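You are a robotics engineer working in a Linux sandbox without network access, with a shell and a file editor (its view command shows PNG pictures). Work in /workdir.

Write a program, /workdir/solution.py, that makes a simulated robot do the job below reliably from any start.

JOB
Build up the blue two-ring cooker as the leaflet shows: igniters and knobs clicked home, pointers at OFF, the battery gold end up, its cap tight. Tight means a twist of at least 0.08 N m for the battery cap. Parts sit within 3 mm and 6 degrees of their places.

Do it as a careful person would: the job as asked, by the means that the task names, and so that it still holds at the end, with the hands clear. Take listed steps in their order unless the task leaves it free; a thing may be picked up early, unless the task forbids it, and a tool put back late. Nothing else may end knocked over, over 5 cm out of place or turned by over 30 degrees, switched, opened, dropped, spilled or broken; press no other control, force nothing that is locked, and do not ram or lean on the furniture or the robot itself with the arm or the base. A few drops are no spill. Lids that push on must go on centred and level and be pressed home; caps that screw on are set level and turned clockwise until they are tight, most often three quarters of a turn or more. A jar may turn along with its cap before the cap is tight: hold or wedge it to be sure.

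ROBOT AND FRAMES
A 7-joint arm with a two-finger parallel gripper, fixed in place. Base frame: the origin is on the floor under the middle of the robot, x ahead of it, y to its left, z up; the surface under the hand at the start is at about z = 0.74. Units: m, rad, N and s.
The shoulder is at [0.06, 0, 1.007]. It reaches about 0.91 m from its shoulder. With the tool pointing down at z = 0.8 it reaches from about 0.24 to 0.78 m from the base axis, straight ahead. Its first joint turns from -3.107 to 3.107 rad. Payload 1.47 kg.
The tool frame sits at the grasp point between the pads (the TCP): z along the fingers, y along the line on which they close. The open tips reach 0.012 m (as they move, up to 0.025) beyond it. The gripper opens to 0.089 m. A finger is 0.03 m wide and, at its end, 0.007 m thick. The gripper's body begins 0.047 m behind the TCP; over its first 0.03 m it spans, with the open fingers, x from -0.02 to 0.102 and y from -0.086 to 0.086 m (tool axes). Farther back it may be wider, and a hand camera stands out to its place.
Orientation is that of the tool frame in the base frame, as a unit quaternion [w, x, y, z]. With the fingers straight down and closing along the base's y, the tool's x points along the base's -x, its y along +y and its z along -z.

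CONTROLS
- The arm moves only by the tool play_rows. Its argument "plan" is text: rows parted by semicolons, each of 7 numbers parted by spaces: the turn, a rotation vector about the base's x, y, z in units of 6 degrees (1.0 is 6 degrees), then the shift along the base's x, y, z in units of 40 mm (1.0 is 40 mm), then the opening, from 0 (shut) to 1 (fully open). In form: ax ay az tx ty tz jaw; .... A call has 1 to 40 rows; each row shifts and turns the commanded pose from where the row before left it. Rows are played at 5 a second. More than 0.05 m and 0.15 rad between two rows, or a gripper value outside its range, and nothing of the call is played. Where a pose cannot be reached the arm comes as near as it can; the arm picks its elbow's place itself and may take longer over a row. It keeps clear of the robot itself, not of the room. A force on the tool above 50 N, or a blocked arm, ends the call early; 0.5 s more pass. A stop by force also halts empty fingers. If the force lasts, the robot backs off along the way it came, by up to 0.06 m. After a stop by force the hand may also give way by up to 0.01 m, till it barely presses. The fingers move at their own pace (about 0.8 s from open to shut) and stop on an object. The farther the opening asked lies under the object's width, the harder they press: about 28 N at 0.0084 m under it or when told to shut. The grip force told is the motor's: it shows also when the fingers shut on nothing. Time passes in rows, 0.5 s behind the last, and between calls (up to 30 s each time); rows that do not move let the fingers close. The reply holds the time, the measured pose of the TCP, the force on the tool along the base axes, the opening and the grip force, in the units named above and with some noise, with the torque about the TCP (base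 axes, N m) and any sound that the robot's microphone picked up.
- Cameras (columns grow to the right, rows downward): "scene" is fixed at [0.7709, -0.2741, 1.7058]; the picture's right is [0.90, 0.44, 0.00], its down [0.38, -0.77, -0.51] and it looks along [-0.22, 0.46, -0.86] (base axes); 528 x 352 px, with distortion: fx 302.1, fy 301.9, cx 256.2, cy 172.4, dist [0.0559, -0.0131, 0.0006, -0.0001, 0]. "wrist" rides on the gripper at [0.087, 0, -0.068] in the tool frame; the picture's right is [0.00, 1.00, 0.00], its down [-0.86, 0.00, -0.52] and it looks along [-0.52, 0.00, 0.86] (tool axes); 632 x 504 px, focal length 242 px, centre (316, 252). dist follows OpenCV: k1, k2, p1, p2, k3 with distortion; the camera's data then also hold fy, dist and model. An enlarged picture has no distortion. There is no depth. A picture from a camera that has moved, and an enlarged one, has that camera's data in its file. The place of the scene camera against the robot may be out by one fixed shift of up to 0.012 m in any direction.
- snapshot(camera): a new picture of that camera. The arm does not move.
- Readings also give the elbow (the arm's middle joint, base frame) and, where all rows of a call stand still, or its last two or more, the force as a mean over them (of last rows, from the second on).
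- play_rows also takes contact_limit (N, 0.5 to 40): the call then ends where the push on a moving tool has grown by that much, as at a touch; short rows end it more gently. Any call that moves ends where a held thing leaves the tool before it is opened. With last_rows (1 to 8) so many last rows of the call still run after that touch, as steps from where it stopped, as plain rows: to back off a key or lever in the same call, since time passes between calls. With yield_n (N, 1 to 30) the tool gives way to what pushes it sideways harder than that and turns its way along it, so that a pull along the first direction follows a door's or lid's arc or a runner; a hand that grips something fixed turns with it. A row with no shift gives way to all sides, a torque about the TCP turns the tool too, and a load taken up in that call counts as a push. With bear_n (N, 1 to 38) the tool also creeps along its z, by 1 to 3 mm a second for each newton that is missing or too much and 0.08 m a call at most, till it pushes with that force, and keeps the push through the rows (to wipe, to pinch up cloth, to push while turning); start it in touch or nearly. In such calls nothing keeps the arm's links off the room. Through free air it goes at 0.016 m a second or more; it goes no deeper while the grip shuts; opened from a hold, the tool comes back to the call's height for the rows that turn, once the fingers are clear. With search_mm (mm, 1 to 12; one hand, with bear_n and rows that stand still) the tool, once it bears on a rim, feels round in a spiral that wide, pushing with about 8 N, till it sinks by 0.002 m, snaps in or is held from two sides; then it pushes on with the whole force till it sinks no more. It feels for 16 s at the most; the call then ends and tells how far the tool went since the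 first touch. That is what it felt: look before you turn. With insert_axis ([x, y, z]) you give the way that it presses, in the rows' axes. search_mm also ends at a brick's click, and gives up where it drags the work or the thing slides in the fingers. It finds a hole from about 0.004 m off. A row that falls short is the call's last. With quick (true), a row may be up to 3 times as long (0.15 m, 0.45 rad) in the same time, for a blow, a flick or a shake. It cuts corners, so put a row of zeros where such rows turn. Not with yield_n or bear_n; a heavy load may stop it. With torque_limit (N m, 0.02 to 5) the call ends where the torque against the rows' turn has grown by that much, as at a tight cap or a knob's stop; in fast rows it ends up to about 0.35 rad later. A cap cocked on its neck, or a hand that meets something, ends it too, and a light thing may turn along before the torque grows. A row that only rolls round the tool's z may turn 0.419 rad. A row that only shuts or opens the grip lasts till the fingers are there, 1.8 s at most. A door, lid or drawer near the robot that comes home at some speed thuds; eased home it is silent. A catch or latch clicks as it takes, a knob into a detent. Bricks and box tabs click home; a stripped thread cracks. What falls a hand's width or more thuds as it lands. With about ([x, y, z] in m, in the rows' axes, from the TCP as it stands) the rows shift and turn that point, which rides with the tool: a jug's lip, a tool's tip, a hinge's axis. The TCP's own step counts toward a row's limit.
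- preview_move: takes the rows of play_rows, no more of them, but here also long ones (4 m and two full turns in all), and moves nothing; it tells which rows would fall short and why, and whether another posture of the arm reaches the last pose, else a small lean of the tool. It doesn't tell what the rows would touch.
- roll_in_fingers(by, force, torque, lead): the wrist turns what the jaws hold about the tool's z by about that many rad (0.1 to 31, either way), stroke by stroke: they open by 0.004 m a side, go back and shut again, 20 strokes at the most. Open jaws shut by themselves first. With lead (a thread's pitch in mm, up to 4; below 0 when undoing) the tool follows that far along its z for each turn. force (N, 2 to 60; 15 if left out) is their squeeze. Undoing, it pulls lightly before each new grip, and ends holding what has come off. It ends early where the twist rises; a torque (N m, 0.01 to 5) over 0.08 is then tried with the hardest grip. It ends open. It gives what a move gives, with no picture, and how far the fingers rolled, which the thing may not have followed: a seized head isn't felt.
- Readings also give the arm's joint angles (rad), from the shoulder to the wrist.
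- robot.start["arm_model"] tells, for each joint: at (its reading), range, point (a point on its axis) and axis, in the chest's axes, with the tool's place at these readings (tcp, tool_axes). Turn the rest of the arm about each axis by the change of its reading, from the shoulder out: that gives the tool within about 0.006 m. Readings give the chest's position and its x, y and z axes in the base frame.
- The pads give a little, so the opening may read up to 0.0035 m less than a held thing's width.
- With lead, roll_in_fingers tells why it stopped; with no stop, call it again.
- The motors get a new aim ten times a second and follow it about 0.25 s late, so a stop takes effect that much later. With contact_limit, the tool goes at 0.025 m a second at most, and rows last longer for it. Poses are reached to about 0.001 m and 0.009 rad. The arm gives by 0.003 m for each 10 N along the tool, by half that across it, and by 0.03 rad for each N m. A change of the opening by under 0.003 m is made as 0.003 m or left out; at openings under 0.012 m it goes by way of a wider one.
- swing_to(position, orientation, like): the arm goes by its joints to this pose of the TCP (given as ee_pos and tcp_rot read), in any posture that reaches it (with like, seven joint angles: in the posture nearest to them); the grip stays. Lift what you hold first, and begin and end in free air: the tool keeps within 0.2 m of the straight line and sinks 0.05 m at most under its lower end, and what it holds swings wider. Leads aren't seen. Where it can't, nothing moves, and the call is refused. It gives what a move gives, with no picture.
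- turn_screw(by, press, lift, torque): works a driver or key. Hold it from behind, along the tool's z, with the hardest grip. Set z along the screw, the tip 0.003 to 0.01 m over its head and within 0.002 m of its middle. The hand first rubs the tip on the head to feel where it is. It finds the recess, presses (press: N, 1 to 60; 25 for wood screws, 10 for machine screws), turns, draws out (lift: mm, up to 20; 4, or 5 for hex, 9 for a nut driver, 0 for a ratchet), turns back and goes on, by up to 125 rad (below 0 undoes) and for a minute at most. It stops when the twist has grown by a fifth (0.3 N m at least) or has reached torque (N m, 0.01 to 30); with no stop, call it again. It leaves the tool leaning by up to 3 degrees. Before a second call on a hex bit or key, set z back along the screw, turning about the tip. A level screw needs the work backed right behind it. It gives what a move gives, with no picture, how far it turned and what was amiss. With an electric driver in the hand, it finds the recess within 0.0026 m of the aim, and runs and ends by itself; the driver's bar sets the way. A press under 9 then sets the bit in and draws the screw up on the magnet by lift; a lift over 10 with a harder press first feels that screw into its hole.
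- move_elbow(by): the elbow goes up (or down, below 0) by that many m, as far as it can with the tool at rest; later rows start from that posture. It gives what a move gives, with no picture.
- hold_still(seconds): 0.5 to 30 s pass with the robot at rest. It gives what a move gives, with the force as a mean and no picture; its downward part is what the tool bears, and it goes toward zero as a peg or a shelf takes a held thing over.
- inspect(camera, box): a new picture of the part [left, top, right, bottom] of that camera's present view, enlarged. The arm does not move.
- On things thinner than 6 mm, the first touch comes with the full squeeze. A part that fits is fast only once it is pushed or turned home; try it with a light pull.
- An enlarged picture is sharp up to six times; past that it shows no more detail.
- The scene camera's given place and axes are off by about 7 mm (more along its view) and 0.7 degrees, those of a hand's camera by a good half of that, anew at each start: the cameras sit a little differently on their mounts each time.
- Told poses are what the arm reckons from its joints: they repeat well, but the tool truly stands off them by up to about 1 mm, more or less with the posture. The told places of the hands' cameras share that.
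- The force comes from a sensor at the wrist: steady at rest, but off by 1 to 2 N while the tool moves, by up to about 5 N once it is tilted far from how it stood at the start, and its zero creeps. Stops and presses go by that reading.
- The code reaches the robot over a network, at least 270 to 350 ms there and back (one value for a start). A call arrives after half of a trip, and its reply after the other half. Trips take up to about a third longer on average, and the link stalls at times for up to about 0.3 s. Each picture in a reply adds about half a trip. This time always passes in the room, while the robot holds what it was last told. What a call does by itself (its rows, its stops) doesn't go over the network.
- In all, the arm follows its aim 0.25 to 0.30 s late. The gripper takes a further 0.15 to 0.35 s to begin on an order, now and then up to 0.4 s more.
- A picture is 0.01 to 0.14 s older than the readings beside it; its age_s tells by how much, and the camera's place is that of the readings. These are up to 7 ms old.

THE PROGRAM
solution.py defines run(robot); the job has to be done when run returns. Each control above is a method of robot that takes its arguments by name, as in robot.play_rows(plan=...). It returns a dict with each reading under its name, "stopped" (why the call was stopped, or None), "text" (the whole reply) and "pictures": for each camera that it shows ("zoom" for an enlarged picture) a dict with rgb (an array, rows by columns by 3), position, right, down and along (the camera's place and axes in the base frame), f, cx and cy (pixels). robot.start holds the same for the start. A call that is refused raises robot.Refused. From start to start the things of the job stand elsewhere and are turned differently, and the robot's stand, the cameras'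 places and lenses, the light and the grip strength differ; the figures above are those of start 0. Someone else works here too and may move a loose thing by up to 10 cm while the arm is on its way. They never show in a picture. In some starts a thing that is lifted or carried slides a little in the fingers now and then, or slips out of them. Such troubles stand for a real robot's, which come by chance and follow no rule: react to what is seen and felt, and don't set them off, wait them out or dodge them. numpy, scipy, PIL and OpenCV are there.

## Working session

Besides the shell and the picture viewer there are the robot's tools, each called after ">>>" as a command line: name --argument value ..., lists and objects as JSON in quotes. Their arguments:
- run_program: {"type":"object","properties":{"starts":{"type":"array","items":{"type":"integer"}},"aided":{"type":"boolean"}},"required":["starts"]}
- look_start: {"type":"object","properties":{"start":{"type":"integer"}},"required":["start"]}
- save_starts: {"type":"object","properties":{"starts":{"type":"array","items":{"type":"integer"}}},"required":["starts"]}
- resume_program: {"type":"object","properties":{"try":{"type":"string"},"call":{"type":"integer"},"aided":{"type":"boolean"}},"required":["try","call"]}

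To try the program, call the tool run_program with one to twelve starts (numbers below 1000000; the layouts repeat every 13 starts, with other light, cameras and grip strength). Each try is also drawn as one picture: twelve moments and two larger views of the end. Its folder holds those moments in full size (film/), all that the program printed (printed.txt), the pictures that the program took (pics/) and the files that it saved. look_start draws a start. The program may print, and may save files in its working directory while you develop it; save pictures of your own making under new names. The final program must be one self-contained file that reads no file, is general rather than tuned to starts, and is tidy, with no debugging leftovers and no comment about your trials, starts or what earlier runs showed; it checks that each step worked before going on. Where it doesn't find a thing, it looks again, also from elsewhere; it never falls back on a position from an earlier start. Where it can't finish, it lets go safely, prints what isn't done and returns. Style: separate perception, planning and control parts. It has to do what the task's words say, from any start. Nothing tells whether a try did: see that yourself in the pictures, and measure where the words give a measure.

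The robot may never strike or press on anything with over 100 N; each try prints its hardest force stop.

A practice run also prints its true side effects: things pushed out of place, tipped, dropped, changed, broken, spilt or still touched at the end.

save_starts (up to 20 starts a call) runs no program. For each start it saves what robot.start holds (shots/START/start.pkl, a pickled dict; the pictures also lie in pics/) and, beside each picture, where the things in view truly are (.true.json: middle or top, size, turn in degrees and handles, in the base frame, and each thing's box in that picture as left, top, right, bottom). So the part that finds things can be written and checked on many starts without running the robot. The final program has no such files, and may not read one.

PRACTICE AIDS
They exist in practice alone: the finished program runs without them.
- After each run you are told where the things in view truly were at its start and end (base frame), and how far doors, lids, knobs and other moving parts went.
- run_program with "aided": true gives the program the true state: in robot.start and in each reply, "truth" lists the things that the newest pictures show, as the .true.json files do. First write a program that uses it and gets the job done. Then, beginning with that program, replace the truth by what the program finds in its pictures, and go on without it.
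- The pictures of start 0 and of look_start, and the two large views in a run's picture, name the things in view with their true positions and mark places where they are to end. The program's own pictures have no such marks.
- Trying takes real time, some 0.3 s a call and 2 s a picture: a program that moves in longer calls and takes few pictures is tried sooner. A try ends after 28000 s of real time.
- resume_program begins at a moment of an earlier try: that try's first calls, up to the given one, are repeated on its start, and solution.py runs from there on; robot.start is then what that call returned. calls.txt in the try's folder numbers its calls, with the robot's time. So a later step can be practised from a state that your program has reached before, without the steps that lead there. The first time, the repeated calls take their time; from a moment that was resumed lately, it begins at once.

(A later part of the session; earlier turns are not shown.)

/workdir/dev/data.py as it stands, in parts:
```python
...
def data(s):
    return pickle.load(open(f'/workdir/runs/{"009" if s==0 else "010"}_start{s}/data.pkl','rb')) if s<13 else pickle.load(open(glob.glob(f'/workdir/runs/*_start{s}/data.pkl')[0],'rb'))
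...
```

```bash
cd /workdir && cat src/22_matching.py src/30_space.py
```

```text
# ======================================================================================
# Perception: matching shapes to pictures
# ======================================================================================

FREE = np.array([10 * MM] * 3 + [0.3] * 3)
COLOUR_WEIGHT = 0.25


class Cutout:
    """A view's surroundings of a point, at a scale that suits a shape, with the edges in them."""

    BINS = 12

    def __init__(self, view, point, reach, shape):
        self.view = view
        native = view.pixel_size(point)
        self.pixel = max(min(shape.size / 170, 0.6 * MM), 0.8 * native)
        self.scale = native / self.pixel
        half = int(1.1 * (reach + shape.size / 2) / self.pixel) + 8
        self.origin = view.project(point) - half / self.scale
        self.side = 2 * half + 1
        self.edges = find_edges(self.resampled(view.rgb))

    def resampled(self, image):
        image = cv2.GaussianBlur(image.astype(np.float32), (0, 0), max(0.3, 0.45 / self.scale))
        warp = np.c_[np.eye(2) * self.scale, -self.origin * self.scale]
        return cv2.warpAffine(image, warp, (self.side, self.side), borderMode=cv2.BORDER_REPLICATE)

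    def project(self, points):
        return (self.view.project(points) - self.origin) * self.scale

    def outline(self, shape, frame, step, terrain):
        """The shape's visible edges: their points in space, their pixels and their normals in the picture.

        With a terrain, those that it or the hand hides are left out.
        """
        points, tangents = shape.outline(apply(inverse(frame), self.view.eye), step)
        points, tangents = apply(frame, points), tangents @ frame[:3, :3].T
        if terrain is not None:
            seen = self.view.shows(points) & ~terrain.hides(self.view.eye, points)
            points, tangents = points[seen], tangents[seen]
        pixels = self.project(points)
        along = unit(self.project(points + 0.1 * MM * tangents) - pixels)
        return points, pixels, along[:, ::-1] * [1, -1]

    def responses(self, pixels, normals, offsets):
        """How surely an edge with each normal lies at each offset along that normal."""
        spots = (pixels[:, None] + normals[:, None] * offsets[:, None]).astype(np.float32)
        strength, cosine, sine = cv2.remap(self.edges, spots, None, cv2.INTER_LINEAR).transpose(2, 0, 1)
        agreement = cosine * (normals[:, :1] ** 2 - normals[:, 1:] ** 2) + sine * 2 * normals[:, :1] * normals[:, 1:]
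        return strength * np.maximum(0, agreement / (strength + 1e-6)) ** 4

    def coarse_edges(self, factor):
        """Maps, smaller by the factor, of how surely an edge of each direction runs nearby."""
        strength, cosine, sine = self.edges.transpose(2, 0, 1)
        maps = []
        for angle in around(self.BINS):
            agreement = np.maximum(0, (cosine * np.cos(angle) + sine * np.sin(angle)) / (strength + 1e-6))
            response = cv2.GaussianBlur((strength * agreement ** 3).astype(np.float32), (0, 0), 0.7)
            spread = cv2.GaussianBlur(cv2.dilate(response, round_kernel(factor // 2 + 1)), (0, 0), 0.6 * factor)
            maps.append(spread[::factor, ::factor])
        return np.array(maps)


def visible_patches(kind, frame, eye):
    """The colours of a part that face the eye, each with its points in space."""
    own_eye = apply(inverse(frame), eye)
    return [(colour, apply(frame, points[kind.shape.shows(own_eye, points)])) for colour, points in kind.patches]


def rough_poses(kind, cutouts, point, reach, levels, rests):
    """For each rotation, the best pose in which the part rests on one of the levels near the point; best first."""
    shape = kind.shape
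    cell = min(shape.size / 45, 2.2 * MM)
    across = np.arange(-reach, reach + cell / 2, cell)
    offsets = grid(across, across, np.array(levels) - levels[0])
    layers = []
    for cutout in cutouts:
        factor = max(1, round(cell / cutout.pixel))
        colours = [cv2.blur(cutout.resampled(cutout.view.colours[colour]), (factor, factor))[::factor, ::factor]
                   for colour, _ in kind.patches]
        layers.append((cutout, factor, np.array([*cutout.coarse_edges(factor), *colours])))
    found = []
    for rotation in rests:
        middle = np.r_[point[:2], levels[0] - ((shape.sparse - shape.middle) @ rotation[2]).min()]
        frame = pose(middle - rotation @ shape.middle, rotation)
        total = 0
        for cutout, factor, maps in layers:
            _, pixels, normals = cutout.outline(shape, frame, 2 * cell, None)
            layer = np.round(np.arctan2(normals[:, 1], normals[:, 0]) / np.pi * cutout.BINS).astype(int) % cutout.BINS
            weights = np.full(len(layer), 1 / len(layer))
            for index, (_, points) in enumerate(visible_patches(kind, frame, cutout.view.eye)):
                pixels, layer = np.r_[pixels, cutout.project(points)], np.r_[layer, [cutout.BINS + index] * len(points)]
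                weights = np.r_[weights, np.full(len(points), COLOUR_WEIGHT / len(kind.patches) / max(1, len(points)))]
            shifts = np.round((cutout.project(middle + offsets) - cutout.project(middle)) / factor).astype(int)
            low = shifts.min(0)
            windows = sliding_window_view(maps, np.ptp(shifts, axis=0)[::-1] + 1, axis=(1, 2))
            corners = np.clip(np.round(pixels / factor).astype(int) + low, 0, np.array(windows.shape[2:0:-1]) - 1)
            scores = np.tensordot(weights.astype(np.float32), windows[layer.astype(int), *corners.T[::-1]], 1)
            total = total + scores[*(shifts - low).T[::-1]]
        found.append((total.max(), shifted(frame, offsets[total.argmax()])))
    return [frame for _, frame in sorted(found, key=lambda entry: -entry[0])]


def refine(shape, frame, cutouts, terrain, spread=FREE, capture=None):
    """Draws the shape's outline onto the edges of all pictures; gives its pose and each picture's own shift.

    `spread` tells how far the part may shift along and turn about each of its own axes. Several pictures never
    agree exactly, so each may also shift and grow a little by itself.
    """
    finest = 1.1 * max(cutout.pixel for cutout in cutouts)
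    capture = capture or max(min(shape.size / 30, 3 * MM), 1.5 * finest)
    slack = np.array([0.35 * MM, 0.35 * MM, 0.01]) * (1 if len(cutouts) > 1 else 1e-3)
    stiffness = 1 / np.r_[spread, np.tile(slack, len(cutouts))] ** 2
    state = np.zeros(len(stiffness))
    for width in np.r_[np.geomspace(capture, finest, 9), finest, finest]:
        normal, pull = np.diag(stiffness), -stiffness * state
        for index, cutout in enumerate(cutouts):
            points, pixels, normals = cutout.outline(shape, frame, shape.size / 50, terrain)
            if len(points) == 0:
                continue
            own = slice(6 + 3 * index, 9 + 3 * index)
            slopes = np.zeros((len(points), len(state)))
            for axis in range(3):
                moved = cutout.project(points + 0.1 * MM * frame[:3, axis]) - pixels
                slopes[:, axis] = np.sum(moved * normals, axis=1) * cutout.pixel / (0.1 * MM)
            slopes[:, 3:6] = np.cross(apply(inverse(frame), points) - shape.middle, slopes[:, :3])
            slopes[:, own] = np.c_[normals, np.sum((pixels - pixels.mean(0)) * normals, axis=1) * cutout.pixel]
            pixels = pixels + normals * (slopes[:, own] @ state[own])[:, None] / cutout.pixel
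            offsets = np.linspace(-2.5, 2.5, int(7 * width / cutout.pixel) + 2) * width
            weights = cutout.responses(pixels, normals, offsets / cutout.pixel) * np.exp(-0.5 * (offsets / width) ** 2)
            misses = 1.4 * weights @ offsets / (weights.sum(1) + 1e-6)
            trust = 100 * weights.max(1) / len(points) / width ** 2
            normal, pull = normal + slopes.T @ (slopes * trust[:, None]), pull + slopes.T @ (trust * misses)
        step = np.linalg.solve(normal, pull)
        state += step
        frame = frame @ pose(shape.middle) @ nudge(step) @ pose(-shape.middle)
    return frame, state[6:].reshape(-1, 3)[:, :2]


@dataclass
class Match:
    """A part's pose, with the shares of its outline and of its colours that the pictures bear out."""

    frame: np.ndarray
    edges: float
    colours: float

    @property
    def score(self):
        return self.edges + COLOUR_WEIGHT * self.colours


def rate(kind, frame, cutouts, shifts, terrain):
    shape, offsets = kind.shape, np.linspace(-1.5, 1.5, 7)
    found, visible, whole, colours = 0, 0, 0, {colour: [] for colour, _ in kind.patches}
    for cutout, shift in zip(cutouts, shifts):
        view = cutout.view
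        points, pixels, normals = cutout.outline(shape, frame, shape.size / 70, None)
        weights = np.where(shape.on_silhouette(*(apply(inverse(frame), p) for p in (view.eye, points))), 1, 0.4)
        whole += weights.sum()
        weights *= view.shows(points) & ~terrain.hides(view.eye, points)
        near = cutout.responses(pixels + shift / cutout.pixel, normals, offsets) * np.exp(-0.12 * offsets ** 2)
        found, visible = found + near.max(1) @ weights, visible + weights.sum()
        for colour, points in visible_patches(kind, frame, view.eye):
            pixels = view.project(points[view.shows(points) & ~terrain.hides(view.eye, points)])
            colours[colour] += list(view.colours[colour][*np.round(pixels).astype(int).T[::-1]])
    shares = [np.mean(values) if values else 0.3 for values in colours.values()]
    return Match(frame, found / max(visible, 0.35 * whole), np.mean(shares))


def best_match(kind, frames, cutouts, terrain, spread=FREE, capture=None):
    fits = [refine(kind.shape, frame, cutouts, terrain, spread, capture) for frame in frames]
    return max((rate(kind, frame, cutouts, shifts, terrain) for frame, shifts in fits), key=lambda match: match.score)


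def locate(kind, views, point, reach, terrain, rests=None):
    """The pose of a part of that kind near the point that fits the pictures best."""
    cutouts = [Cutout(view, point, reach, kind.shape) for view in views]
    levels = terrain.levels_near(point, reach + kind.shape.size / 2)
    frames = rough_poses(kind, cutouts, point, reach, levels, rests or kind.rests)
    return best_match(kind, frames[:5], cutouts, terrain)


def likely_spots(kind, views, terrain, area, on_cooker):
    """Where the pictures show the colour and the busy edges of a part that is not known yet; likeliest first."""
    cell = 2 * MM
    axes = [np.arange(low, high, cell) for low, high in area.T]
    points = terrain.on_ground(grid(*axes)).reshape(len(axes[0]), len(axes[1]), 3) + Z * kind.showiest_height
    radius = round(kind.shape.radius / cell)
    inner = ring_kernel(radius - 4 if kind is SUPPORT else 0, radius + 1)
    outer = ring_kernel(radius + 3, radius + 8)
    body = [] if on_cooker else [apply(terrain.cooker, grid(*BODY_OUTLINE.T, [BOARD_LEVEL, PLATE_LEVEL]))]
    parts = [apply(frame, shape.cloud) for shape, frame in terrain.things]
    fixtures = [apply(terrain.cooker, shape.sparse + at) for shape, at in FIXTURES if shape is not DISC_SHAPE]
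    total, weight = np.zeros(points.shape[:2]), np.zeros(points.shape[:2])
    for view in views:
        fingers = [apply(view.tool, grid(*box.T)) for box in Hand.finger_boxes(view.gap)[[0, 1, 4, 5]]]
        free = ~view.covered_by(fingers + body, parts, 3 * MM)
        layers = [free, free * sum(view.colours[colour] for colour, _ in kind.patches if colour != "white"),
                  view.detail(free & ~view.covered_by([], fixtures, 2.5 * MM))]
        pixels = view.project(points).astype(np.float32)
        seen, colour, detail = cv2.split(cv2.remap(cv2.blur(np.float32(np.dstack(layers)), (3, 3)), pixels, None,
                                                   cv2.INTER_LINEAR))
        standing_out = cv2.filter2D(colour, -1, inner) - cv2.filter2D(colour, -1, outer)
        seen = cv2.filter2D(seen, -1, inner) ** 2
        total += seen * (np.maximum(standing_out, 0) + 0.15) * (cv2.filter2D(detail, -1, inner) + 0.003)
        weight += seen
    likeness = np.float32(total / (weight + 0.5))
    peaks = (likeness == cv2.dilate(likeness, round_kernel(max(8, radius // 2)))) & (likeness > 0.001)
    peaks[:, 0] = False
    peaks &= terrain.clearance(points) > -25 * MM
    return points[peaks][np.argsort(-likeness[peaks])]


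def find_parts(kind, count, views, terrain, area, on_cooker=False, ruled_out=()):
    """Up to `count` matches of that kind in the area of the cooker's frame, best first."""
    matches = []
    spots = [spot for spot in likely_spots(kind, views, terrain, area, on_cooker)
             if all(np.linalg.norm((spot - other)[:2]) > 12 * MM for other in ruled_out)]
    for spot in spots[:6 + 2 * count]:
        good = [view for view in views if view.shows(spot[None])[0] and not terrain.hides(view.eye, spot[None])[0]]
        good.sort(key=lambda view: np.abs(view.project(spot) / view.size - 0.5).max())
        if good and all(np.linalg.norm((spot - kind.middle(other.frame))[:2]) > kind.shape.radius for other in matches):
            matches.append(locate(kind, good[:2], spot, 6 * MM + 0.3 * kind.shape.height, terrain))
            matches.sort(key=lambda match: -match.score)
            if len(matches) >= count and matches[count - 1].score > kind.sure_score:
                break
    return matches


# ======================================================================================
# Planning: free space, ways through it and places to look from
# ======================================================================================

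class Space:
    """Tells where the arm can go, and by which way."""

    COLUMN_RADIUS = 0.115
    LINK_RADIUS = 0.06
    TRAVEL_ROOM = 0.02
    LOOKOUT_RINGS = ((88, 1), (75, 8), (62, 12), (50, 16), (38, 16))

    def __init__(self, kinematics, terrain):
        self.kinematics, self.terrain = kinematics, terrain

    def postures(self, tools, gap=Hand.OPEN):
        """A posture for each pose and its cost, which is infinite where the arm can't go or would hit something."""
        joints, reached = self.kinematics.solve(tools)
        points = self.kinematics.forward(joints)[1]
        links = np.stack([points[:, 5], (2 * points[:, 5] + points[:, 3]) / 3, carried(tools, -0.24 * Z[None])[:, 0]], 1)
        reached &= self.terrain.clearance(links, 55).min(1) > self.LINK_RADIUS
        hand = carried(tools, Hand.body_points(gap)[::7]) - self.kinematics.shoulder
        reached &= np.hypot(hand[..., 0], hand[..., 1]).min(1) > self.COLUMN_RADIUS
        reached &= joints[:, 1] > -0.75
        return joints, np.where(reached, self.kinematics.strain(joints), np.inf)

    def way(self, start, joints, goal, goal_joints, riders):
        """Poses from start to goal that turn the wrist the right way round and lift the riders over the terrain."""
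        count = int(max(np.linalg.norm(goal[:3, 3] - start[:3, 3]) / 0.03, abs(goal_joints - joints).max() / 0.1)) + 2
        path = self.kinematics.forward(np.linspace(joints, goal_joints, count))[0]
        line = np.linspace(start[:3, 3], goal[:3, 3], count)
        outward = (line - self.kinematics.shoulder) * [1, 1, 0]
        radii = np.linalg.norm(outward, axis=1)
        least = np.minimum(np.linspace(radii[0], radii[-1], count), 0.45)
        path[:, :3, 3] = line + unit(outward) * np.maximum(0, least - radii)[:, None]
        path[0], path[-1] = start, goal
        lift = np.maximum(0, self.TRAVEL_ROOM - self.terrain.room(path, riders, 20))
        lift = np.max([lift, np.r_[lift[1:], 0], np.r_[0, lift[:-1]]], axis=0)
        heights = path[:, 2, 3] + lift
        path[:, 2, 3] = np.minimum(np.maximum.accumulate(heights), np.maximum.accumulate(heights[::-1])[::-1])
        return [*path, goal]

    def lookouts(self, point, distance, mount, joints, wish, heading=np.zeros(3)):
        """Poses and postures that have the point in the free part of the picture, best first.

        `wish` gives a cost for each direction from the point to the camera; the tool's x is drawn to `heading`.
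        """
        directions = np.array([direction_at(azimuth, rise * DEG) for rise, count in self.LOOKOUT_RINGS
                               for azimuth in around(count)])
        costs = wish(directions) + 3.0 * self.terrain.hides(point + distance * directions, point + 2 * MM * Z, 2)
        aim = mount[:3, :3] @ unit(np.array([0, -0.3, 1]))
        tools, tool_costs = [], []
        for index in np.argsort(costs)[:28]:
            upright = shortest_turn(-Z, -directions[index]) @ FINGERS_DOWN @ shortest_turn(aim, Z)
            for rotation in turn(np.outer(around(10), directions[index])) @ upright:
                tools.append(pose(point + distance * directions[index] - rotation @ mount[:3, 3], rotation))
                tool_costs.append(costs[index])
        tools = np.array(tools)
        postures, strain = self.postures(tools)
        free = self.terrain.room(tools, Hand.outer_points(Hand.OPEN), 20) > self.TRAVEL_ROOM
        total = strain + tool_costs + 0.06 * abs(postures - joints).sum(1) - tools[:, :3, 0] @ heading
        total[~free] = np.inf
        return [(tools[index], postures[index]) for index in np.argsort(total)[:12] if np.isfinite(total[index])]
```

```bash
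cd /workdir && cat src/40_control.py src/50_workplace.py dev/collect.py dev/build.py dev/data.py
```

```text
# ======================================================================================
# Control
# ======================================================================================

class Arm:
    """Moves the tool along poses, works the gripper and takes pictures."""

    ROW_SHIFT, ROW_TURN, ROWS_PER_CALL = 0.04, 6 * DEG, 40

    def __init__(self, robot):
        self.robot = robot
        self.jaw = 1.0
        self._read(robot.start)
        self.told_mount = inverse(self.tool) @ View(robot.start["pictures"]["wrist"]).told
        self.lens = View(robot.start["pictures"]["wrist"])
        self.correction = np.eye(4)

    @property
    def mount(self):
        return self.told_mount @ self.correction

    def _read(self, reply):
        self.reply = reply
        self.tool = pose(reply["ee_pos"], Rotation.from_quat(np.roll(reply["tcp_rot"], -1)).as_matrix())
        self.joints = np.array(reply["joint angles"])
        self.force = np.array(reply["ft_force"])
        self.gap = reply["finger_gap"]
        return reply

    def _rows(self, path, stride):
        rows, last = [], self.tool
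        for frame in path:
            shift, twist = frame[:3, 3] - last[:3, 3], turn_vector(frame[:3, :3] @ last[:3, :3].T)
            count = int(max(np.linalg.norm(shift) / stride, np.linalg.norm(twist) / 0.13)) + 1
            if np.linalg.norm(shift) + np.linalg.norm(twist) > 1e-5:
                rows += [np.r_[twist / self.ROW_TURN, shift / self.ROW_SHIFT] / count] * count
            last = frame
        return rows

    def _plan(self, rows):
        return "; ".join(" ".join(f"{value:.5f}" for value in (*row, self.jaw)) for row in rows)

    def follow(self, path, stride=0.04, rest=0, **options):
        """Plays the poses, then `rest` rows that stand still; gives why it was stopped, or None."""
        rows = self._rows(path, stride) + [np.zeros(6)] * rest
        for first in range(0, len(rows), self.ROWS_PER_CALL):
            reply = self._read(self.robot.play_rows(plan=self._plan(rows[first:first + self.ROWS_PER_CALL]), **options))
            if reply["stopped"]:
                return reply["stopped"]
        return None

    def can_follow(self, path):
        """Asks the robot whether it would reach every pose."""
        step = len(path) // self.ROWS_PER_CALL + 1
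        frames = [self.tool, *path[::-1][::step][::-1]]
        rows = [np.r_[turn_vector(b[:3, :3] @ a[:3, :3].T) / self.ROW_TURN, (b[:3, 3] - a[:3, 3]) / self.ROW_SHIFT]
                for a, b in zip(frames, frames[1:])]
        try:
            return "every row is in reach" in self.robot.preview_move(plan=self._plan(rows))["text"]
        except self.robot.Refused:
            return False

    def swing(self, goal, joints):
        """Goes to the pose by the joints; False where the robot finds no way."""
        quaternion = np.roll(Rotation.from_matrix(goal[:3, :3]).as_quat(), 1)
        try:
            self._read(self.robot.swing_to(position=goal[:3, 3].tolist(), orientation=quaternion.tolist(),
                                           like=joints.tolist()))
        except self.robot.Refused:
            return False
        return True

    def miss(self, goal):
        """How far the tool is from a pose, with a degree counted as a millimetre."""
        twist = turn_vector(goal[:3, :3] @ self.tool[:3, :3].T)
        return max(np.linalg.norm(goal[:3, 3] - self.tool[:3, 3]), np.linalg.norm(twist) / DEG * MM)

    def snapshot(self, camera):
        picture = self.robot.snapshot(camera=camera)["pictures"][camera]
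        return View(picture, self.correction if camera == "wrist" else None)

    def close_up(self, point, width):
        """An enlarged picture from the hand's camera that is about that wide at the point."""
        self.lens.camera = self.tool @ self.mount
        half = np.clip(width / 2 / self.lens.pixel_size(point) / self.lens.size[0], 1 / 12, 1 / 2) * self.lens.size
        middle = np.clip(self.lens.project(point), half, self.lens.size - half)
        box = [int(round(value)) for value in (*(middle - half), *(middle + half))]
        picture = self.robot.inspect(camera="wrist", box=box)["pictures"]["zoom"]
        return View(picture, self.correction, self.told_mount, self.gap)


# ======================================================================================
# The job
# ======================================================================================

class Workplace:
    """What is known of the table, and the moves that carry the hand and its camera over it."""

    SAFE_HEIGHT = 1.0
    CALIBRATION_VIEWS = (((0, -10), -90, 50, 0.21, 90), ((0, -10), 180, 55, 0.25, 180), ((0, -10), 0, 55, 0.25, 0),
                         ((-109, -10), -90, 75, 0.15, -90), ((60, -10), 90, 75, 0.15, 90))
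    SURVEY_SPOTS = ((-420, 190), (-270, 170), (-420, -30), (-260, -40), (-90, -70), (90, -70), (260, -40), (420, -30),
                    (270, 170), (420, 190))

    def __init__(self, robot):
        self.arm = Arm(robot)
        self.kinematics = Kinematics(robot.start)
        self.start_views = [View(robot.start["pictures"][camera]) for camera in ("wrist", "scene")]
        self.cooker = None
        self.things = []
        self.load = np.zeros((0, 3))

    def space(self):
        return Space(self.kinematics, Terrain(self.cooker, self.things))

    def cooker_direction(self, azimuth, rise=0):
        return self.cooker[:3, :3] @ direction_at(azimuth * DEG, rise * DEG)

    def travel(self, goal, joints, space):
        """Takes the tool to the pose over all that is in the way; False where the robot can't get there."""
        arm = self.arm
        riders = np.vstack([Hand.outer_points(round(arm.gap, 3)), self.load])
        path = space.way(arm.tool, arm.joints, goal, joints, riders)
        if arm.can_follow(path):
            arm.follow(path, rest=1)
        if arm.miss(goal) > 8 * MM or abs(arm.joints - joints).max() > 1.0:
            return self.swing_over(goal, joints)
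        return True

    def swing_over(self, goal, joints):
        """Goes up, swings by the joints into a posture like the given one, and comes down."""
        arm = self.arm
        for height in (self.SAFE_HEIGHT, self.SAFE_HEIGHT - 0.07):
            above = shifted(goal, Z * max(0, height - goal[2, 3]))
            (above_joints,), (reached,) = self.kinematics.solve(above[None], joints)
            if reached:
                arm.follow([shifted(arm.tool, Z * max(0, height - arm.tool[2, 3]))])
                if arm.swing(above, above_joints) and arm.can_follow([goal]):
                    arm.follow([goal], rest=1)
                    return arm.miss(goal) < 8 * MM
        return False

    def look(self, point, width, distance, wish, heading=np.zeros(3)):
        """An enlarged picture of the point from the best place that the arm gets to, or None."""
        space = self.space()
        for goal, joints in space.lookouts(point, distance, self.arm.mount, self.arm.joints, wish, heading)[:4]:
            if self.travel(goal, joints, space):
                return self.arm.close_up(point, width)
        return None

    def find_cooker(self):
        """Looks down on the blue patches of the first pictures, then all over the table, for the panel's dots."""
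        spots = [spot for spot in map(blue_spot, self.start_views) if spot is not None]
        spots += [0.5 * level_direction(azimuth) + Z * (TABLE_HEIGHT - TABLE_LEVEL)
                  for azimuth in (0, 0.7, -0.7, 1.4, -1.4)]
        for spot in spots:
            for _ in range(2):
                outward = unit((spot - self.kinematics.shoulder) * [1, 1, 0])
                rotation = turn(Z * np.arctan2(-outward[1], -outward[0])) @ FINGERS_DOWN
                goal = pose(spot + 0.22 * Z - 0.07 * outward, rotation)
                if not self.swing_over(goal, self.kinematics.solve(goal[None])[0][0]):
                    break
                view = self.arm.close_up(spot, 0.4)
                self.cooker = cooker_from_dots(view)
                if self.cooker is not None:
                    return view
                spot = blue_spot(self.arm.snapshot("wrist"))
                if spot is None:
                    break
        raise Trouble("the cooker was not found")

    def calibrate(self, first_view):
        """Finds the cooker's exact pose and the error of the camera's mount from the dots, seen from all sides."""
        sightings = sighted_dots(first_view, self.cooker, 8 * MM)
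        for attempt in range(3):
            for (x, y), azimuth, rise, distance, heading in self.CALIBRATION_VIEWS:
                wanted = self.cooker_direction(azimuth + 35 * attempt, rise)
                view = self.look(apply(self.cooker, [x * MM, y * MM, 0]), 1.35 * distance, distance,
                                 lambda directions: 2 * angle_between(directions, wanted),
                                 0.5 * self.cooker_direction(heading))
                if view is not None:
                    sightings += sighted_dots(view, self.cooker, 12 * MM)
            cooker, correction, misses = adjust_cooker(sightings, self.cooker, np.eye(4), 5 * MM)
            if np.sum(misses < MM) >= 17:
                self.cooker, self.arm.correction = cooker, correction
                return misses
        raise Trouble("the dots on the cooker's panel were not seen well enough")

    def survey_views(self):
        views = []
        for x, y in self.SURVEY_SPOTS:
            wanted = self.cooker_direction(np.degrees(np.arctan2(y - 90, x / 2)), 78)
            views.append(self.look(apply(self.cooker, [x * MM, y * MM, BOARD_LEVEL]), 0.38, 0.28,
                                   lambda directions: 2 * angle_between(directions, wanted)))
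        return [view for view in views if view is not None]


import pickle, time
class Spy:
    def __init__(s, robot):
        s._r = robot; s.start = robot.start; s.Refused = robot.Refused; s.n = 0; s.truth = {}; s.pics = []; s.tag = ''
        s._note(robot.start)
    def _note(s, r):
        for t in r.get('truth', []) or []:
            s.truth[(t['name'], tuple(np.round(t['centre'], 2)))] = t; s.last = r['truth']
    def __getattr__(s, name):
        f = getattr(s._r, name)
        def call(**k):
            r = f(**k); s.n += 1; s._note(r)
            for c, p in (r.get('pictures') or {}).items(): s.pics.append(dict(tag=s.tag, pic=p, n=s.n, truth=r.get('truth')))
            if r.get('stopped'): print('STOP', s.n, name, r['stopped'])
            if name == 'swing_to': print('swing', s.n, s.tag)
            if name == 'preview_move' and 'every row' not in r['text']: print('PREVIEW', s.n, r['text'][:200])
            return r
        return call
def run(robot):
    np.set_printoptions(precision=2, suppress=True, linewidth=150)
    spy = Spy(robot); w = Workplace(spy)
    spy.tag = 'find'; v = w.find_cooker()
    spy.tag = 'cal'; m = w.calibrate(v)
    print('cooker', w.cooker[:3, 3] * 1000, np.degrees(np.arctan2(w.cooker[1, 0], w.cooker[0, 0])), 'corr', w.arm.correction[:3, 3] * 1000, np.degrees(turn_vector(w.arm.correction[:3, :3])), 'miss', len(m), np.median(m) * 1000, m.max() * 1000)
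    spy.tag = 'survey'; w.survey_views()
    parts = [t for t in spy.truth.values() if not any(k in t['name'] for k in ('cooker', 'board', 'leaflet'))]
    parts = [t for t in parts if any(k in t['name'] for k in ('tube', 'burner', 'support', 'batter', 'igniter', 'knob'))]
    parts.sort(key=lambda t: -apply(inverse(w.cooker), t['centre'])[0])
    sup = support_shape()
    w.things = [(Shape([(0, 0), (75, 0), (75, 70), (0, 70)]), pose(np.array(t['centre']) - [0, 0, .03])) for t in parts if 'support' in t['name']]
    w.things += [(Shape([(0, 0), (t['size'][0] * 500, 0), (t['size'][0] * 500, t['size'][2] * 1000), (0, t['size'][2] * 1000)]), pose(np.array(t['centre']) - [0, 0, t['size'][2] / 2])) for t in parts if 'support' not in t['name']]
    keep = w.things
    dq = []
    for i, t in enumerate(parts):
        p = np.array(t['centre']); size = np.linalg.norm(t['size'][1:]); big = size > .1
        w.things = [k for k in keep if np.linalg.norm(k[1][:2, 3] - p[:2]) > .01]
        seen = []; w.things = w.things
        for k in range(3):
            spy.tag = f'{i}:{t["name"]}'
            def wish(d):
                c = abs(angle_between(d, Z) - 30 * DEG)
                for s_ in seen: c = c + 2 * np.maximum(0, 55 * DEG - angle_between(d, s_))
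                return c
            v = w.look(p, 1.3 * size + .035, .22 if big else .16, wish)
            if v is None: print('no view', t['name']); continue
            seen.append(unit(v.eye - p))
            near = [u for u in spy.last if u['name'] == t['name']]
            if near and k == 0:
                u = min(near, key=lambda u: np.linalg.norm(u['centre'] - p))
                if .003 < np.linalg.norm(u['centre'] - p) < .12: print('moved', t['name']); p = np.array(u['centre'])
            dq.append(w.arm.joints - w.kinematics.solve(w.arm.tool[None], w.arm.joints)[0][0])
    print('posture drift', abs(np.array(dq)).max(0), 'calls', spy.n, 'clock', w.arm.reply['clock'], len(parts))
    pickle.dump(dict(pics=spy.pics, truth=list(spy.truth.values()), parts=parts, cooker=w.cooker, correction=w.arm.correction, mount=w.arm.told_mount, start=robot.start), open('data.pkl', 'wb'))
import sys,glob
src=''.join(open(f).read() for f in sorted(glob.glob('/workdir/src/*.py')))
open('/workdir/dev/core.py','w').write(src)
for f in sys.argv[1:]: src+='\n\n'+open(f).read()
open('/workdir/solution.py','w').write(src.rstrip()+'\n')
compile(src,'solution.py','exec'); print('built',src.count('\n'),'lines')
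import sys,time,pickle,glob; sys.path.insert(0,'/workdir/dev')
from core import *
from mont import mont
np.set_printoptions(precision=2,suppress=True,linewidth=170)
def data(s):
    return pickle.load(open(f'/workdir/runs/{"009" if s==0 else "010"}_start{s}/data.pkl','rb')) if s<13 else pickle.load(open(glob.glob(f'/workdir/runs/*_start{s}/data.pkl')[0],'rb'))
def views(D,tag): return [View(p['pic'],D['correction'],D['mount']) for p in D['pics'] if p['tag']==tag]
def closeups(D,i): return views(D,f"{i}:{D['parts'][i]['name']}")
def bgr(v): return np.ascontiguousarray(v.rgb[...,::-1])
```

```bash
cd /workdir && cat dev/t_close.py dev/t4.py dev/dv.py dev/mont.py; ls runs/010_start1 runs/010_start1/film; sed -n 1,60p runs/010_start1/printed.txt; python3 - <<'E'
import sys; sys.path.insert(0,'/workdir/dev')
from data import *
D=data(1)
for t in D['truth']: print(t)
E
```

```text
import sys; sys.path.insert(0,'/workdir/dev')
from data import *
from multiprocessing import Pool
NAMES={'mixing tube':TUBE,'large burner crown':CROWNS[0],'small burner crown':CROWNS[1],'large burner cap':BURNER_CAPS[0],'small burner cap':BURNER_CAPS[1],'round pan support':SUPPORT,'igniter battery':BATTERY,'spark igniter':IGNITER,'control knob':KNOB,'battery cap':BATTERY_CAP}
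def draw(c,shape,frame,shift=np.zeros(2),size=150):
    k=size/c.side; im=cv2.resize(np.clip(c.resampled(c.view.rgb)[...,::-1],0,255).astype(np.uint8),(size,size),interpolation=cv2.INTER_AREA)
    _,px,_=c.outline(shape,frame,shape.size/60,None)
    for u in (px+shift/c.pixel+.5)*k: 
        if 0<=u[0]<size and 0<=u[1]<size: im[int(u[1]),int(u[0])]=(0,255,0)
    return im

GT=pickle.load(open('/workdir/dev/gt.pkl','rb'))
def gt(s): return [(NAMES[n],g,i) for s_,n,g,i,_ in GT if s_==s]
def turn_err(k,a,b):
    e=angle_between(a[:3,2],b[:3,2])
    if k is TUBE: e=min(e,np.pi-e)
    if k is KNOB: e=max(e,angle_between(a[:3,0],b[:3,0]))
    if k is SUPPORT: e=max(e,min(angle_between(a[:3,0],s*b[:3,j]) for s in(1,-1) for j in(0,1)))
    return e/DEG
from t_close import *
AREA=np.array([(-.6,-.15),(.6,.34)])
def one(s):
    D=data(s); V=views(D,"survey"); G=gt(s); [setattr(k,"sure_score",.7) for k in KINDS]; things=[(Shape([(0,0),(1,0),(1,1)],[[(-172,-31,0),(172,205,1)]]),D['cooker'])][:0]; out=[]; t0=time.time()
    for k in KINDS:
        T=Terrain(D['cooker'],things); M=find_parts(k,k.count,V,T,AREA)
        for r,m in enumerate(M):
            c=[(np.linalg.norm(k.middle(g)-k.middle(m.frame))*1000,turn_err(k,g,m.frame)) for kk,g,_ in G if kk is k]; d,a=min(c) if c else (-1,0)
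            out.append(dict(s=s,k=k.name,r=r,take=r<k.count,m=m,d=d,a=a,pos=apply(inverse(D['cooker']),k.middle(m.frame))*1000))
        things+=[(k.shape,m.frame) for m in M[:k.count]]
    print(s,round(time.time()-t0),end='; ',flush=True)
    return out
if __name__=='__main__':
    R=sum(Pool(2).map(one,range(13),1),[]); pickle.dump(R,open('t4.pkl','wb')); print()
    for n in dict.fromkeys(x['k'] for x in R):
        r=[x for x in R if x['k']==n]; ok=[x for x in r if x['d']<5 and (x['take'] or x['d']>=0)]; no=[x for x in r if not (x['d']<5 and (x['take'] or x['d']>=0))]
        print(f"{n:18s} ok {len(ok)} score {np.percentile([x['m'].score for x in ok],[0,10,50])} edge {np.percentile([x['m'].edges for x in ok],[0,50])} col {np.percentile([x['m'].colours for x in ok],[0,50])} d {np.percentile([x['d'] for x in ok],[50,100])} | false {len(no)} {np.sort([x['m'].score for x in no])[-3:]}")
    for x in R:
        if x['take'] and (x['d']>5 or x['a']>15): print(x['s'],x['k'],x['r'],'score %.2f e %.2f c %.2f d %.1f a %.0f'%(x['m'].score,x['m'].edges,x['m'].colours,x['d'],x['a']),x['pos'].round())
import sys,pickle,glob; sys.path.insert(0,'/workdir/dev')
from mont import mont
import numpy as np
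D=pickle.load(open(glob.glob(f'/workdir/runs/{sys.argv[1]}*/data.pkl')[0],'rb'))
tags=sys.argv[2].split(',')
ids=[i for i,p in enumerate(D['pics']) if any(t==str(i) or (not t.isdigit() and t in p['tag']) for t in tags)]
mont([np.ascontiguousarray(D['pics'][i]['pic']['rgb'][...,::-1]) for i in ids],int(sys.argv[3]),'dev/a.png',float(sys.argv[4]),[f"{i} {D['pics'][i]['tag']}" for i in ids])
import sys,cv2,glob,numpy as np
def mont(ims,c,out,scale=1,labels=None):
    h=max(i.shape[0] for i in ims); w=max(i.shape[1] for i in ims)
    l=[cv2.copyMakeBorder(i,0,h-i.shape[0],0,w-i.shape[1],cv2.BORDER_CONSTANT) for i in ims]
    if scale!=1: l=[cv2.resize(i,None,fx=scale,fy=scale,interpolation=cv2.INTER_AREA if scale<1 else cv2.INTER_CUBIC) for i in l]
    if labels:
        for i,t in zip(l,labels): cv2.putText(i,str(t),(3,14),0,.5,(0,0,0),3); cv2.putText(i,str(t),(3,14),0,.5,(0,255,255),1)
    while len(l)%c: l.append(np.zeros_like(l[0]))
    cv2.imwrite(out,np.vstack([np.hstack(l[i:i+c]) for i in range(0,len(l),c)]))
if __name__=='__main__':
    d=sys.argv[1]; idx=sys.argv[2]; c=int(sys.argv[3]); sc=float(sys.argv[4]) if len(sys.argv)>4 else 1
    ids=[]
    for t in idx.split(','):
        if '-' in t: a,b=t.split('-'); ids+=range(int(a),int(b)+1)
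        else: ids.append(int(t))
    d=glob.glob(f'runs/{d}*')[0]
    fs=[f for i in ids for f in sorted(glob.glob(f'{d}/pics/{i:03d}_*.png'))]
    mont([cv2.imread(f) for f in fs],c,'dev/a.png',sc,[f.split('/')[-1][:-4] for f in fs])
runs/010_start1:
calls.txt
data.pkl
film
film.png
pics
printed.txt
solution.py

runs/010_start1/film:
00_0s.png
01_19s.png
02_51s.png
03_68s.png
04_84s.png
05_107s.png
06_138s.png
07_171s.png
08_205s.png
09_245s.png
10_310s.png
11_375s.png
swing 1 find
cooker [454.76 213.84 804.53] -44.88801773062138 corr [ 1.   -0.57 -1.23] [0.34 0.15 0.04] miss 17 0.16940977344719388 0.6282852142077942
swing 42 survey
posture drift [0.63 0.1  0.63 0.05 0.33 0.15 0.4 ] calls 186 clock 374.4 14
{'name': 'mixing tube', 'centre': [0.419, 0.469, 0.763], 'size': [0.016, 0.016, 0.022], 'yaw': 104.0, 'tilt': 0, 'foot_top_z': [0.752, 0.774]}
{'name': 'large burner crown', 'centre': [0.146, 0.447, 0.761], 'size': [0.058, 0.058, 0.018], 'yaw': -64.0, 'tilt': 0, 'foot_top_z': [0.752, 0.77]}
{'name': 'large burner cap', 'centre': [0.257, 0.426, 0.759], 'size': [0.058, 0.058, 0.014], 'yaw': -45.0, 'tilt': 0, 'foot_top_z': [0.752, 0.766]}
{'name': 'round pan support', 'centre': [0.273, 0.625, 0.778], 'size': [0.146, 0.146, 0.055], 'yaw': -108.0, 'tilt': 9, 'foot_top_z': [0.735, 0.821]}
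{'name': 'mixing tube', 'centre': [0.701, -0.105, 0.763], 'size': [0.016, 0.016, 0.022], 'yaw': 59.0, 'tilt': 0, 'foot_top_z': [0.752, 0.774]}
{'name': 'small burner crown', 'centre': [0.663, -0.149, 0.755], 'size': [0.044, 0.044, 0.018], 'yaw': 36.0, 'tilt': 35, 'foot_top_z': [0.734, 0.776]}
{'name': 'small burner cap', 'centre': [0.61, 0.031, 0.759], 'size': [0.044, 0.044, 0.014], 'yaw': -9.0, 'tilt': 0, 'foot_top_z': [0.752, 0.766]}
{'name': 'round pan support', 'centre': [0.837, 0.132, 0.779], 'size': [0.146, 0.146, 0.055], 'yaw': -96.0, 'tilt': 0, 'foot_top_z': [0.752, 0.807]}
{'name': 'igniter battery', 'centre': [0.342, 0.24, 0.777], 'size': [0.014, 0.014, 0.05], 'yaw': -2.0, 'tilt': 0, 'foot_top_z': [0.752, 0.802]}
{'name': 'spark igniter', 'centre': [0.233, 0.362, 0.756], 'size': [0.009, 0.009, 0.026], 'yaw': 2.0, 'tilt': 90, 'foot_top_z': [0.751, 0.762]}
{'name': 'control knob', 'centre': [0.256, 0.281, 0.763], 'size': [0.034, 0.034, 0.022], 'yaw': -3.0, 'tilt': 0, 'foot_top_z': [0.752, 0.774]}
{'name': 'spark igniter', 'centre': [0.518, 0.001, 0.744], 'size': [0.009, 0.009, 0.026], 'yaw': -35.0, 'tilt': 90, 'foot_top_z': [0.74, 0.749]}
{'name': 'control knob', 'centre': [0.47, 0.047, 0.759], 'size': [0.034, 0.034, 0.022], 'yaw': 147.0, 'tilt': 36, 'foot_top_z': [0.738, 0.78]}
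{'name': 'battery cap', 'centre': [0.41, 0.069, 0.754], 'size': [0.03, 0.03, 0.027], 'yaw': 145.0, 'tilt': 90, 'foot_top_z': [0.733, 0.775]}
{'name': 'two-ring cooker body', 'centre': [0.52, 0.28, 0.786], 'size': [0.344, 0.248, 0.069], 'yaw': -45.0, 'tilt': 0, 'foot_top_z': [0.752, 0.821]}
{'name': 'birch plywood board', 'centre': [0.499, 0.258, 0.753], 'size': [0.86, 0.32, 0.026], 'yaw': -45.0, 'tilt': 0, 'foot_top_z': [0.74, 0.766]}
{'name': 'leaflet', 'centre': [0.705, 0.502, 0.873], 'size': [0.42, 0.193, 0.265], 'yaw': -45.0, 'tilt': 0, 'foot_top_z': [0.74, 1.005]}
{'name': 'pepper pot', 'centre': [0.962, -0.247, 0.773], 'size': [0.038, 0.038, 0.066], 'yaw': -45.0, 'tilt': 0, 'foot_top_z': [0.74, 0.806]}
{'name': 'salt pot', 'centre': [1.018, -0.304, 0.773], 'size': [0.038, 0.038, 0.066], 'yaw': -45.0, 'tilt': 0, 'foot_top_z': [0.74, 0.806]}
```

View /workdir/start0/pics/000_scene.png

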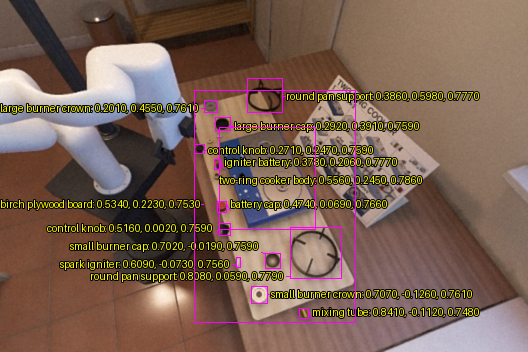

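```bash
cd /workdir && ls runs/00[2-8]*/pics | head -120 | tr '\n' ' '; ls pics; python3 dev/dv.py 010_start1/ 0,1,2,3,4,5 3 0.8
```

```text
runs/002_start1/pics: 000_scene.json 000_scene.png 000_wrist.json 000_wrist.png 001_zoom.json 001_zoom.png 002_zoom.json 002_zoom.png 003_zoom.json 003_zoom.png 004_zoom.json 004_zoom.png 005_zoom.json 005_zoom.png  runs/003_start1/pics: 000_scene.json 000_scene.png 000_wrist.json 000_wrist.png 002_wrist.json 002_wrist.png 003_zoom.json 003_zoom.png 005_zoom.json 005_zoom.png 006_zoom.json 006_zoom.png 007_zoom.json 007_zoom.png 008_zoom.json 008_zoom.png 009_zoom.json 009_zoom.png 010_zoom.json 010_zoom.png 011_zoom.json 011_zoom.png 012_zoom.json 012_zoom.png 013_zoom.json 013_zoom.png 016_zoom.json 016_zoom.png 017_zoom.json 017_zoom.png 018_zoom.json 018_zoom.png 019_zoom.json 019_zoom.png 020_zoom.json 020_zoom.png 022_zoom.json 022_zoom.png  runs/004_start1/pics: 000_scene.json 000_scene.png 000_wrist.json 000_wrist.png 003_zoom.json 003_zoom.png 005_zoom.json 005_zoom.png 006_zoom.json 006_zoom.png 007_zoom.json 007_zoom.png 008_zoom.json 008_zoom.png 009_zoom.json 009_zoom.png 013_zoom.json 013_zoom.png 014_zoom.json 014_zoom.png 015_zoom.json 015_zoom.png 016_zoom.json 016_zoom.png 017_zoom.json 017_zoom.png 018_zoom.json 018_zoom.png 024_zoom.json 024_zoom.png 025_zoom.json 025_zoom.png 026_zoom.json 026_zoom.png 027_zoom.json 027_zoom.png 028_zoom.json 028_zoom.png 029_zoom.json 029_zoom.png 034_zoom.json 034_zoom.png 036_zoom.json 036_zoom.png 037_zoom.json 037_zoom.png 038_zoom.json 038_zoom.png 039_zoom.json 039_zoom.png 040_zoom.json 040_zoom.png 045_zoom.json 045_zoom.png 046_zoom.json 046_zoom.png 047_zoom.json 047_zoom.png 048_zoom.json 048_zoom.png 049_zoom.json 049_zoom.png 050_zoom.json Traceback (most recent call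 last):
  File "/workdir/dev/dv.py", line 4, in <module>
    D=pickle.load(open(glob.glob(f'/workdir/runs/{sys.argv[1]}*/data.pkl')[0],'rb'))
                       ~~~~~~~~~~~~~~~~~~~~~~~~~~~~~~~~~~~~~~~~~~~~~~~~~~~^^^
IndexError: list index out of range
```

View /workdir/dev/a.png

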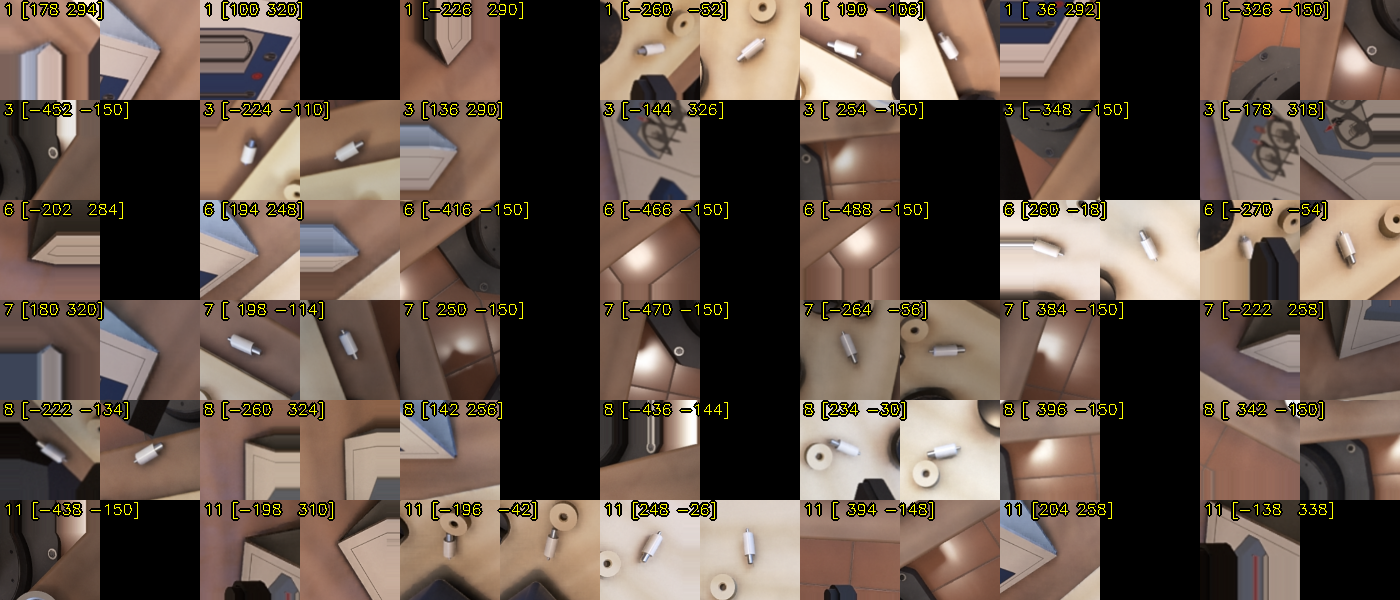

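```bash
cd /workdir && sed -i "s#runs/{sys.argv\[1\]}\*/data.pkl#runs/{sys.argv[1]}/data.pkl#" dev/dv.py && python3 dev/dv.py 010_start1 0,1,2,3,4,5 3 0.75; python3 dev/mont.py 003 5-10 3 0.75 && cp dev/a.png dev/b.png && python3 dev/dv.py 010_start1 0,1,2,3,4,5 3 0.75
```

```text
(no output)
```

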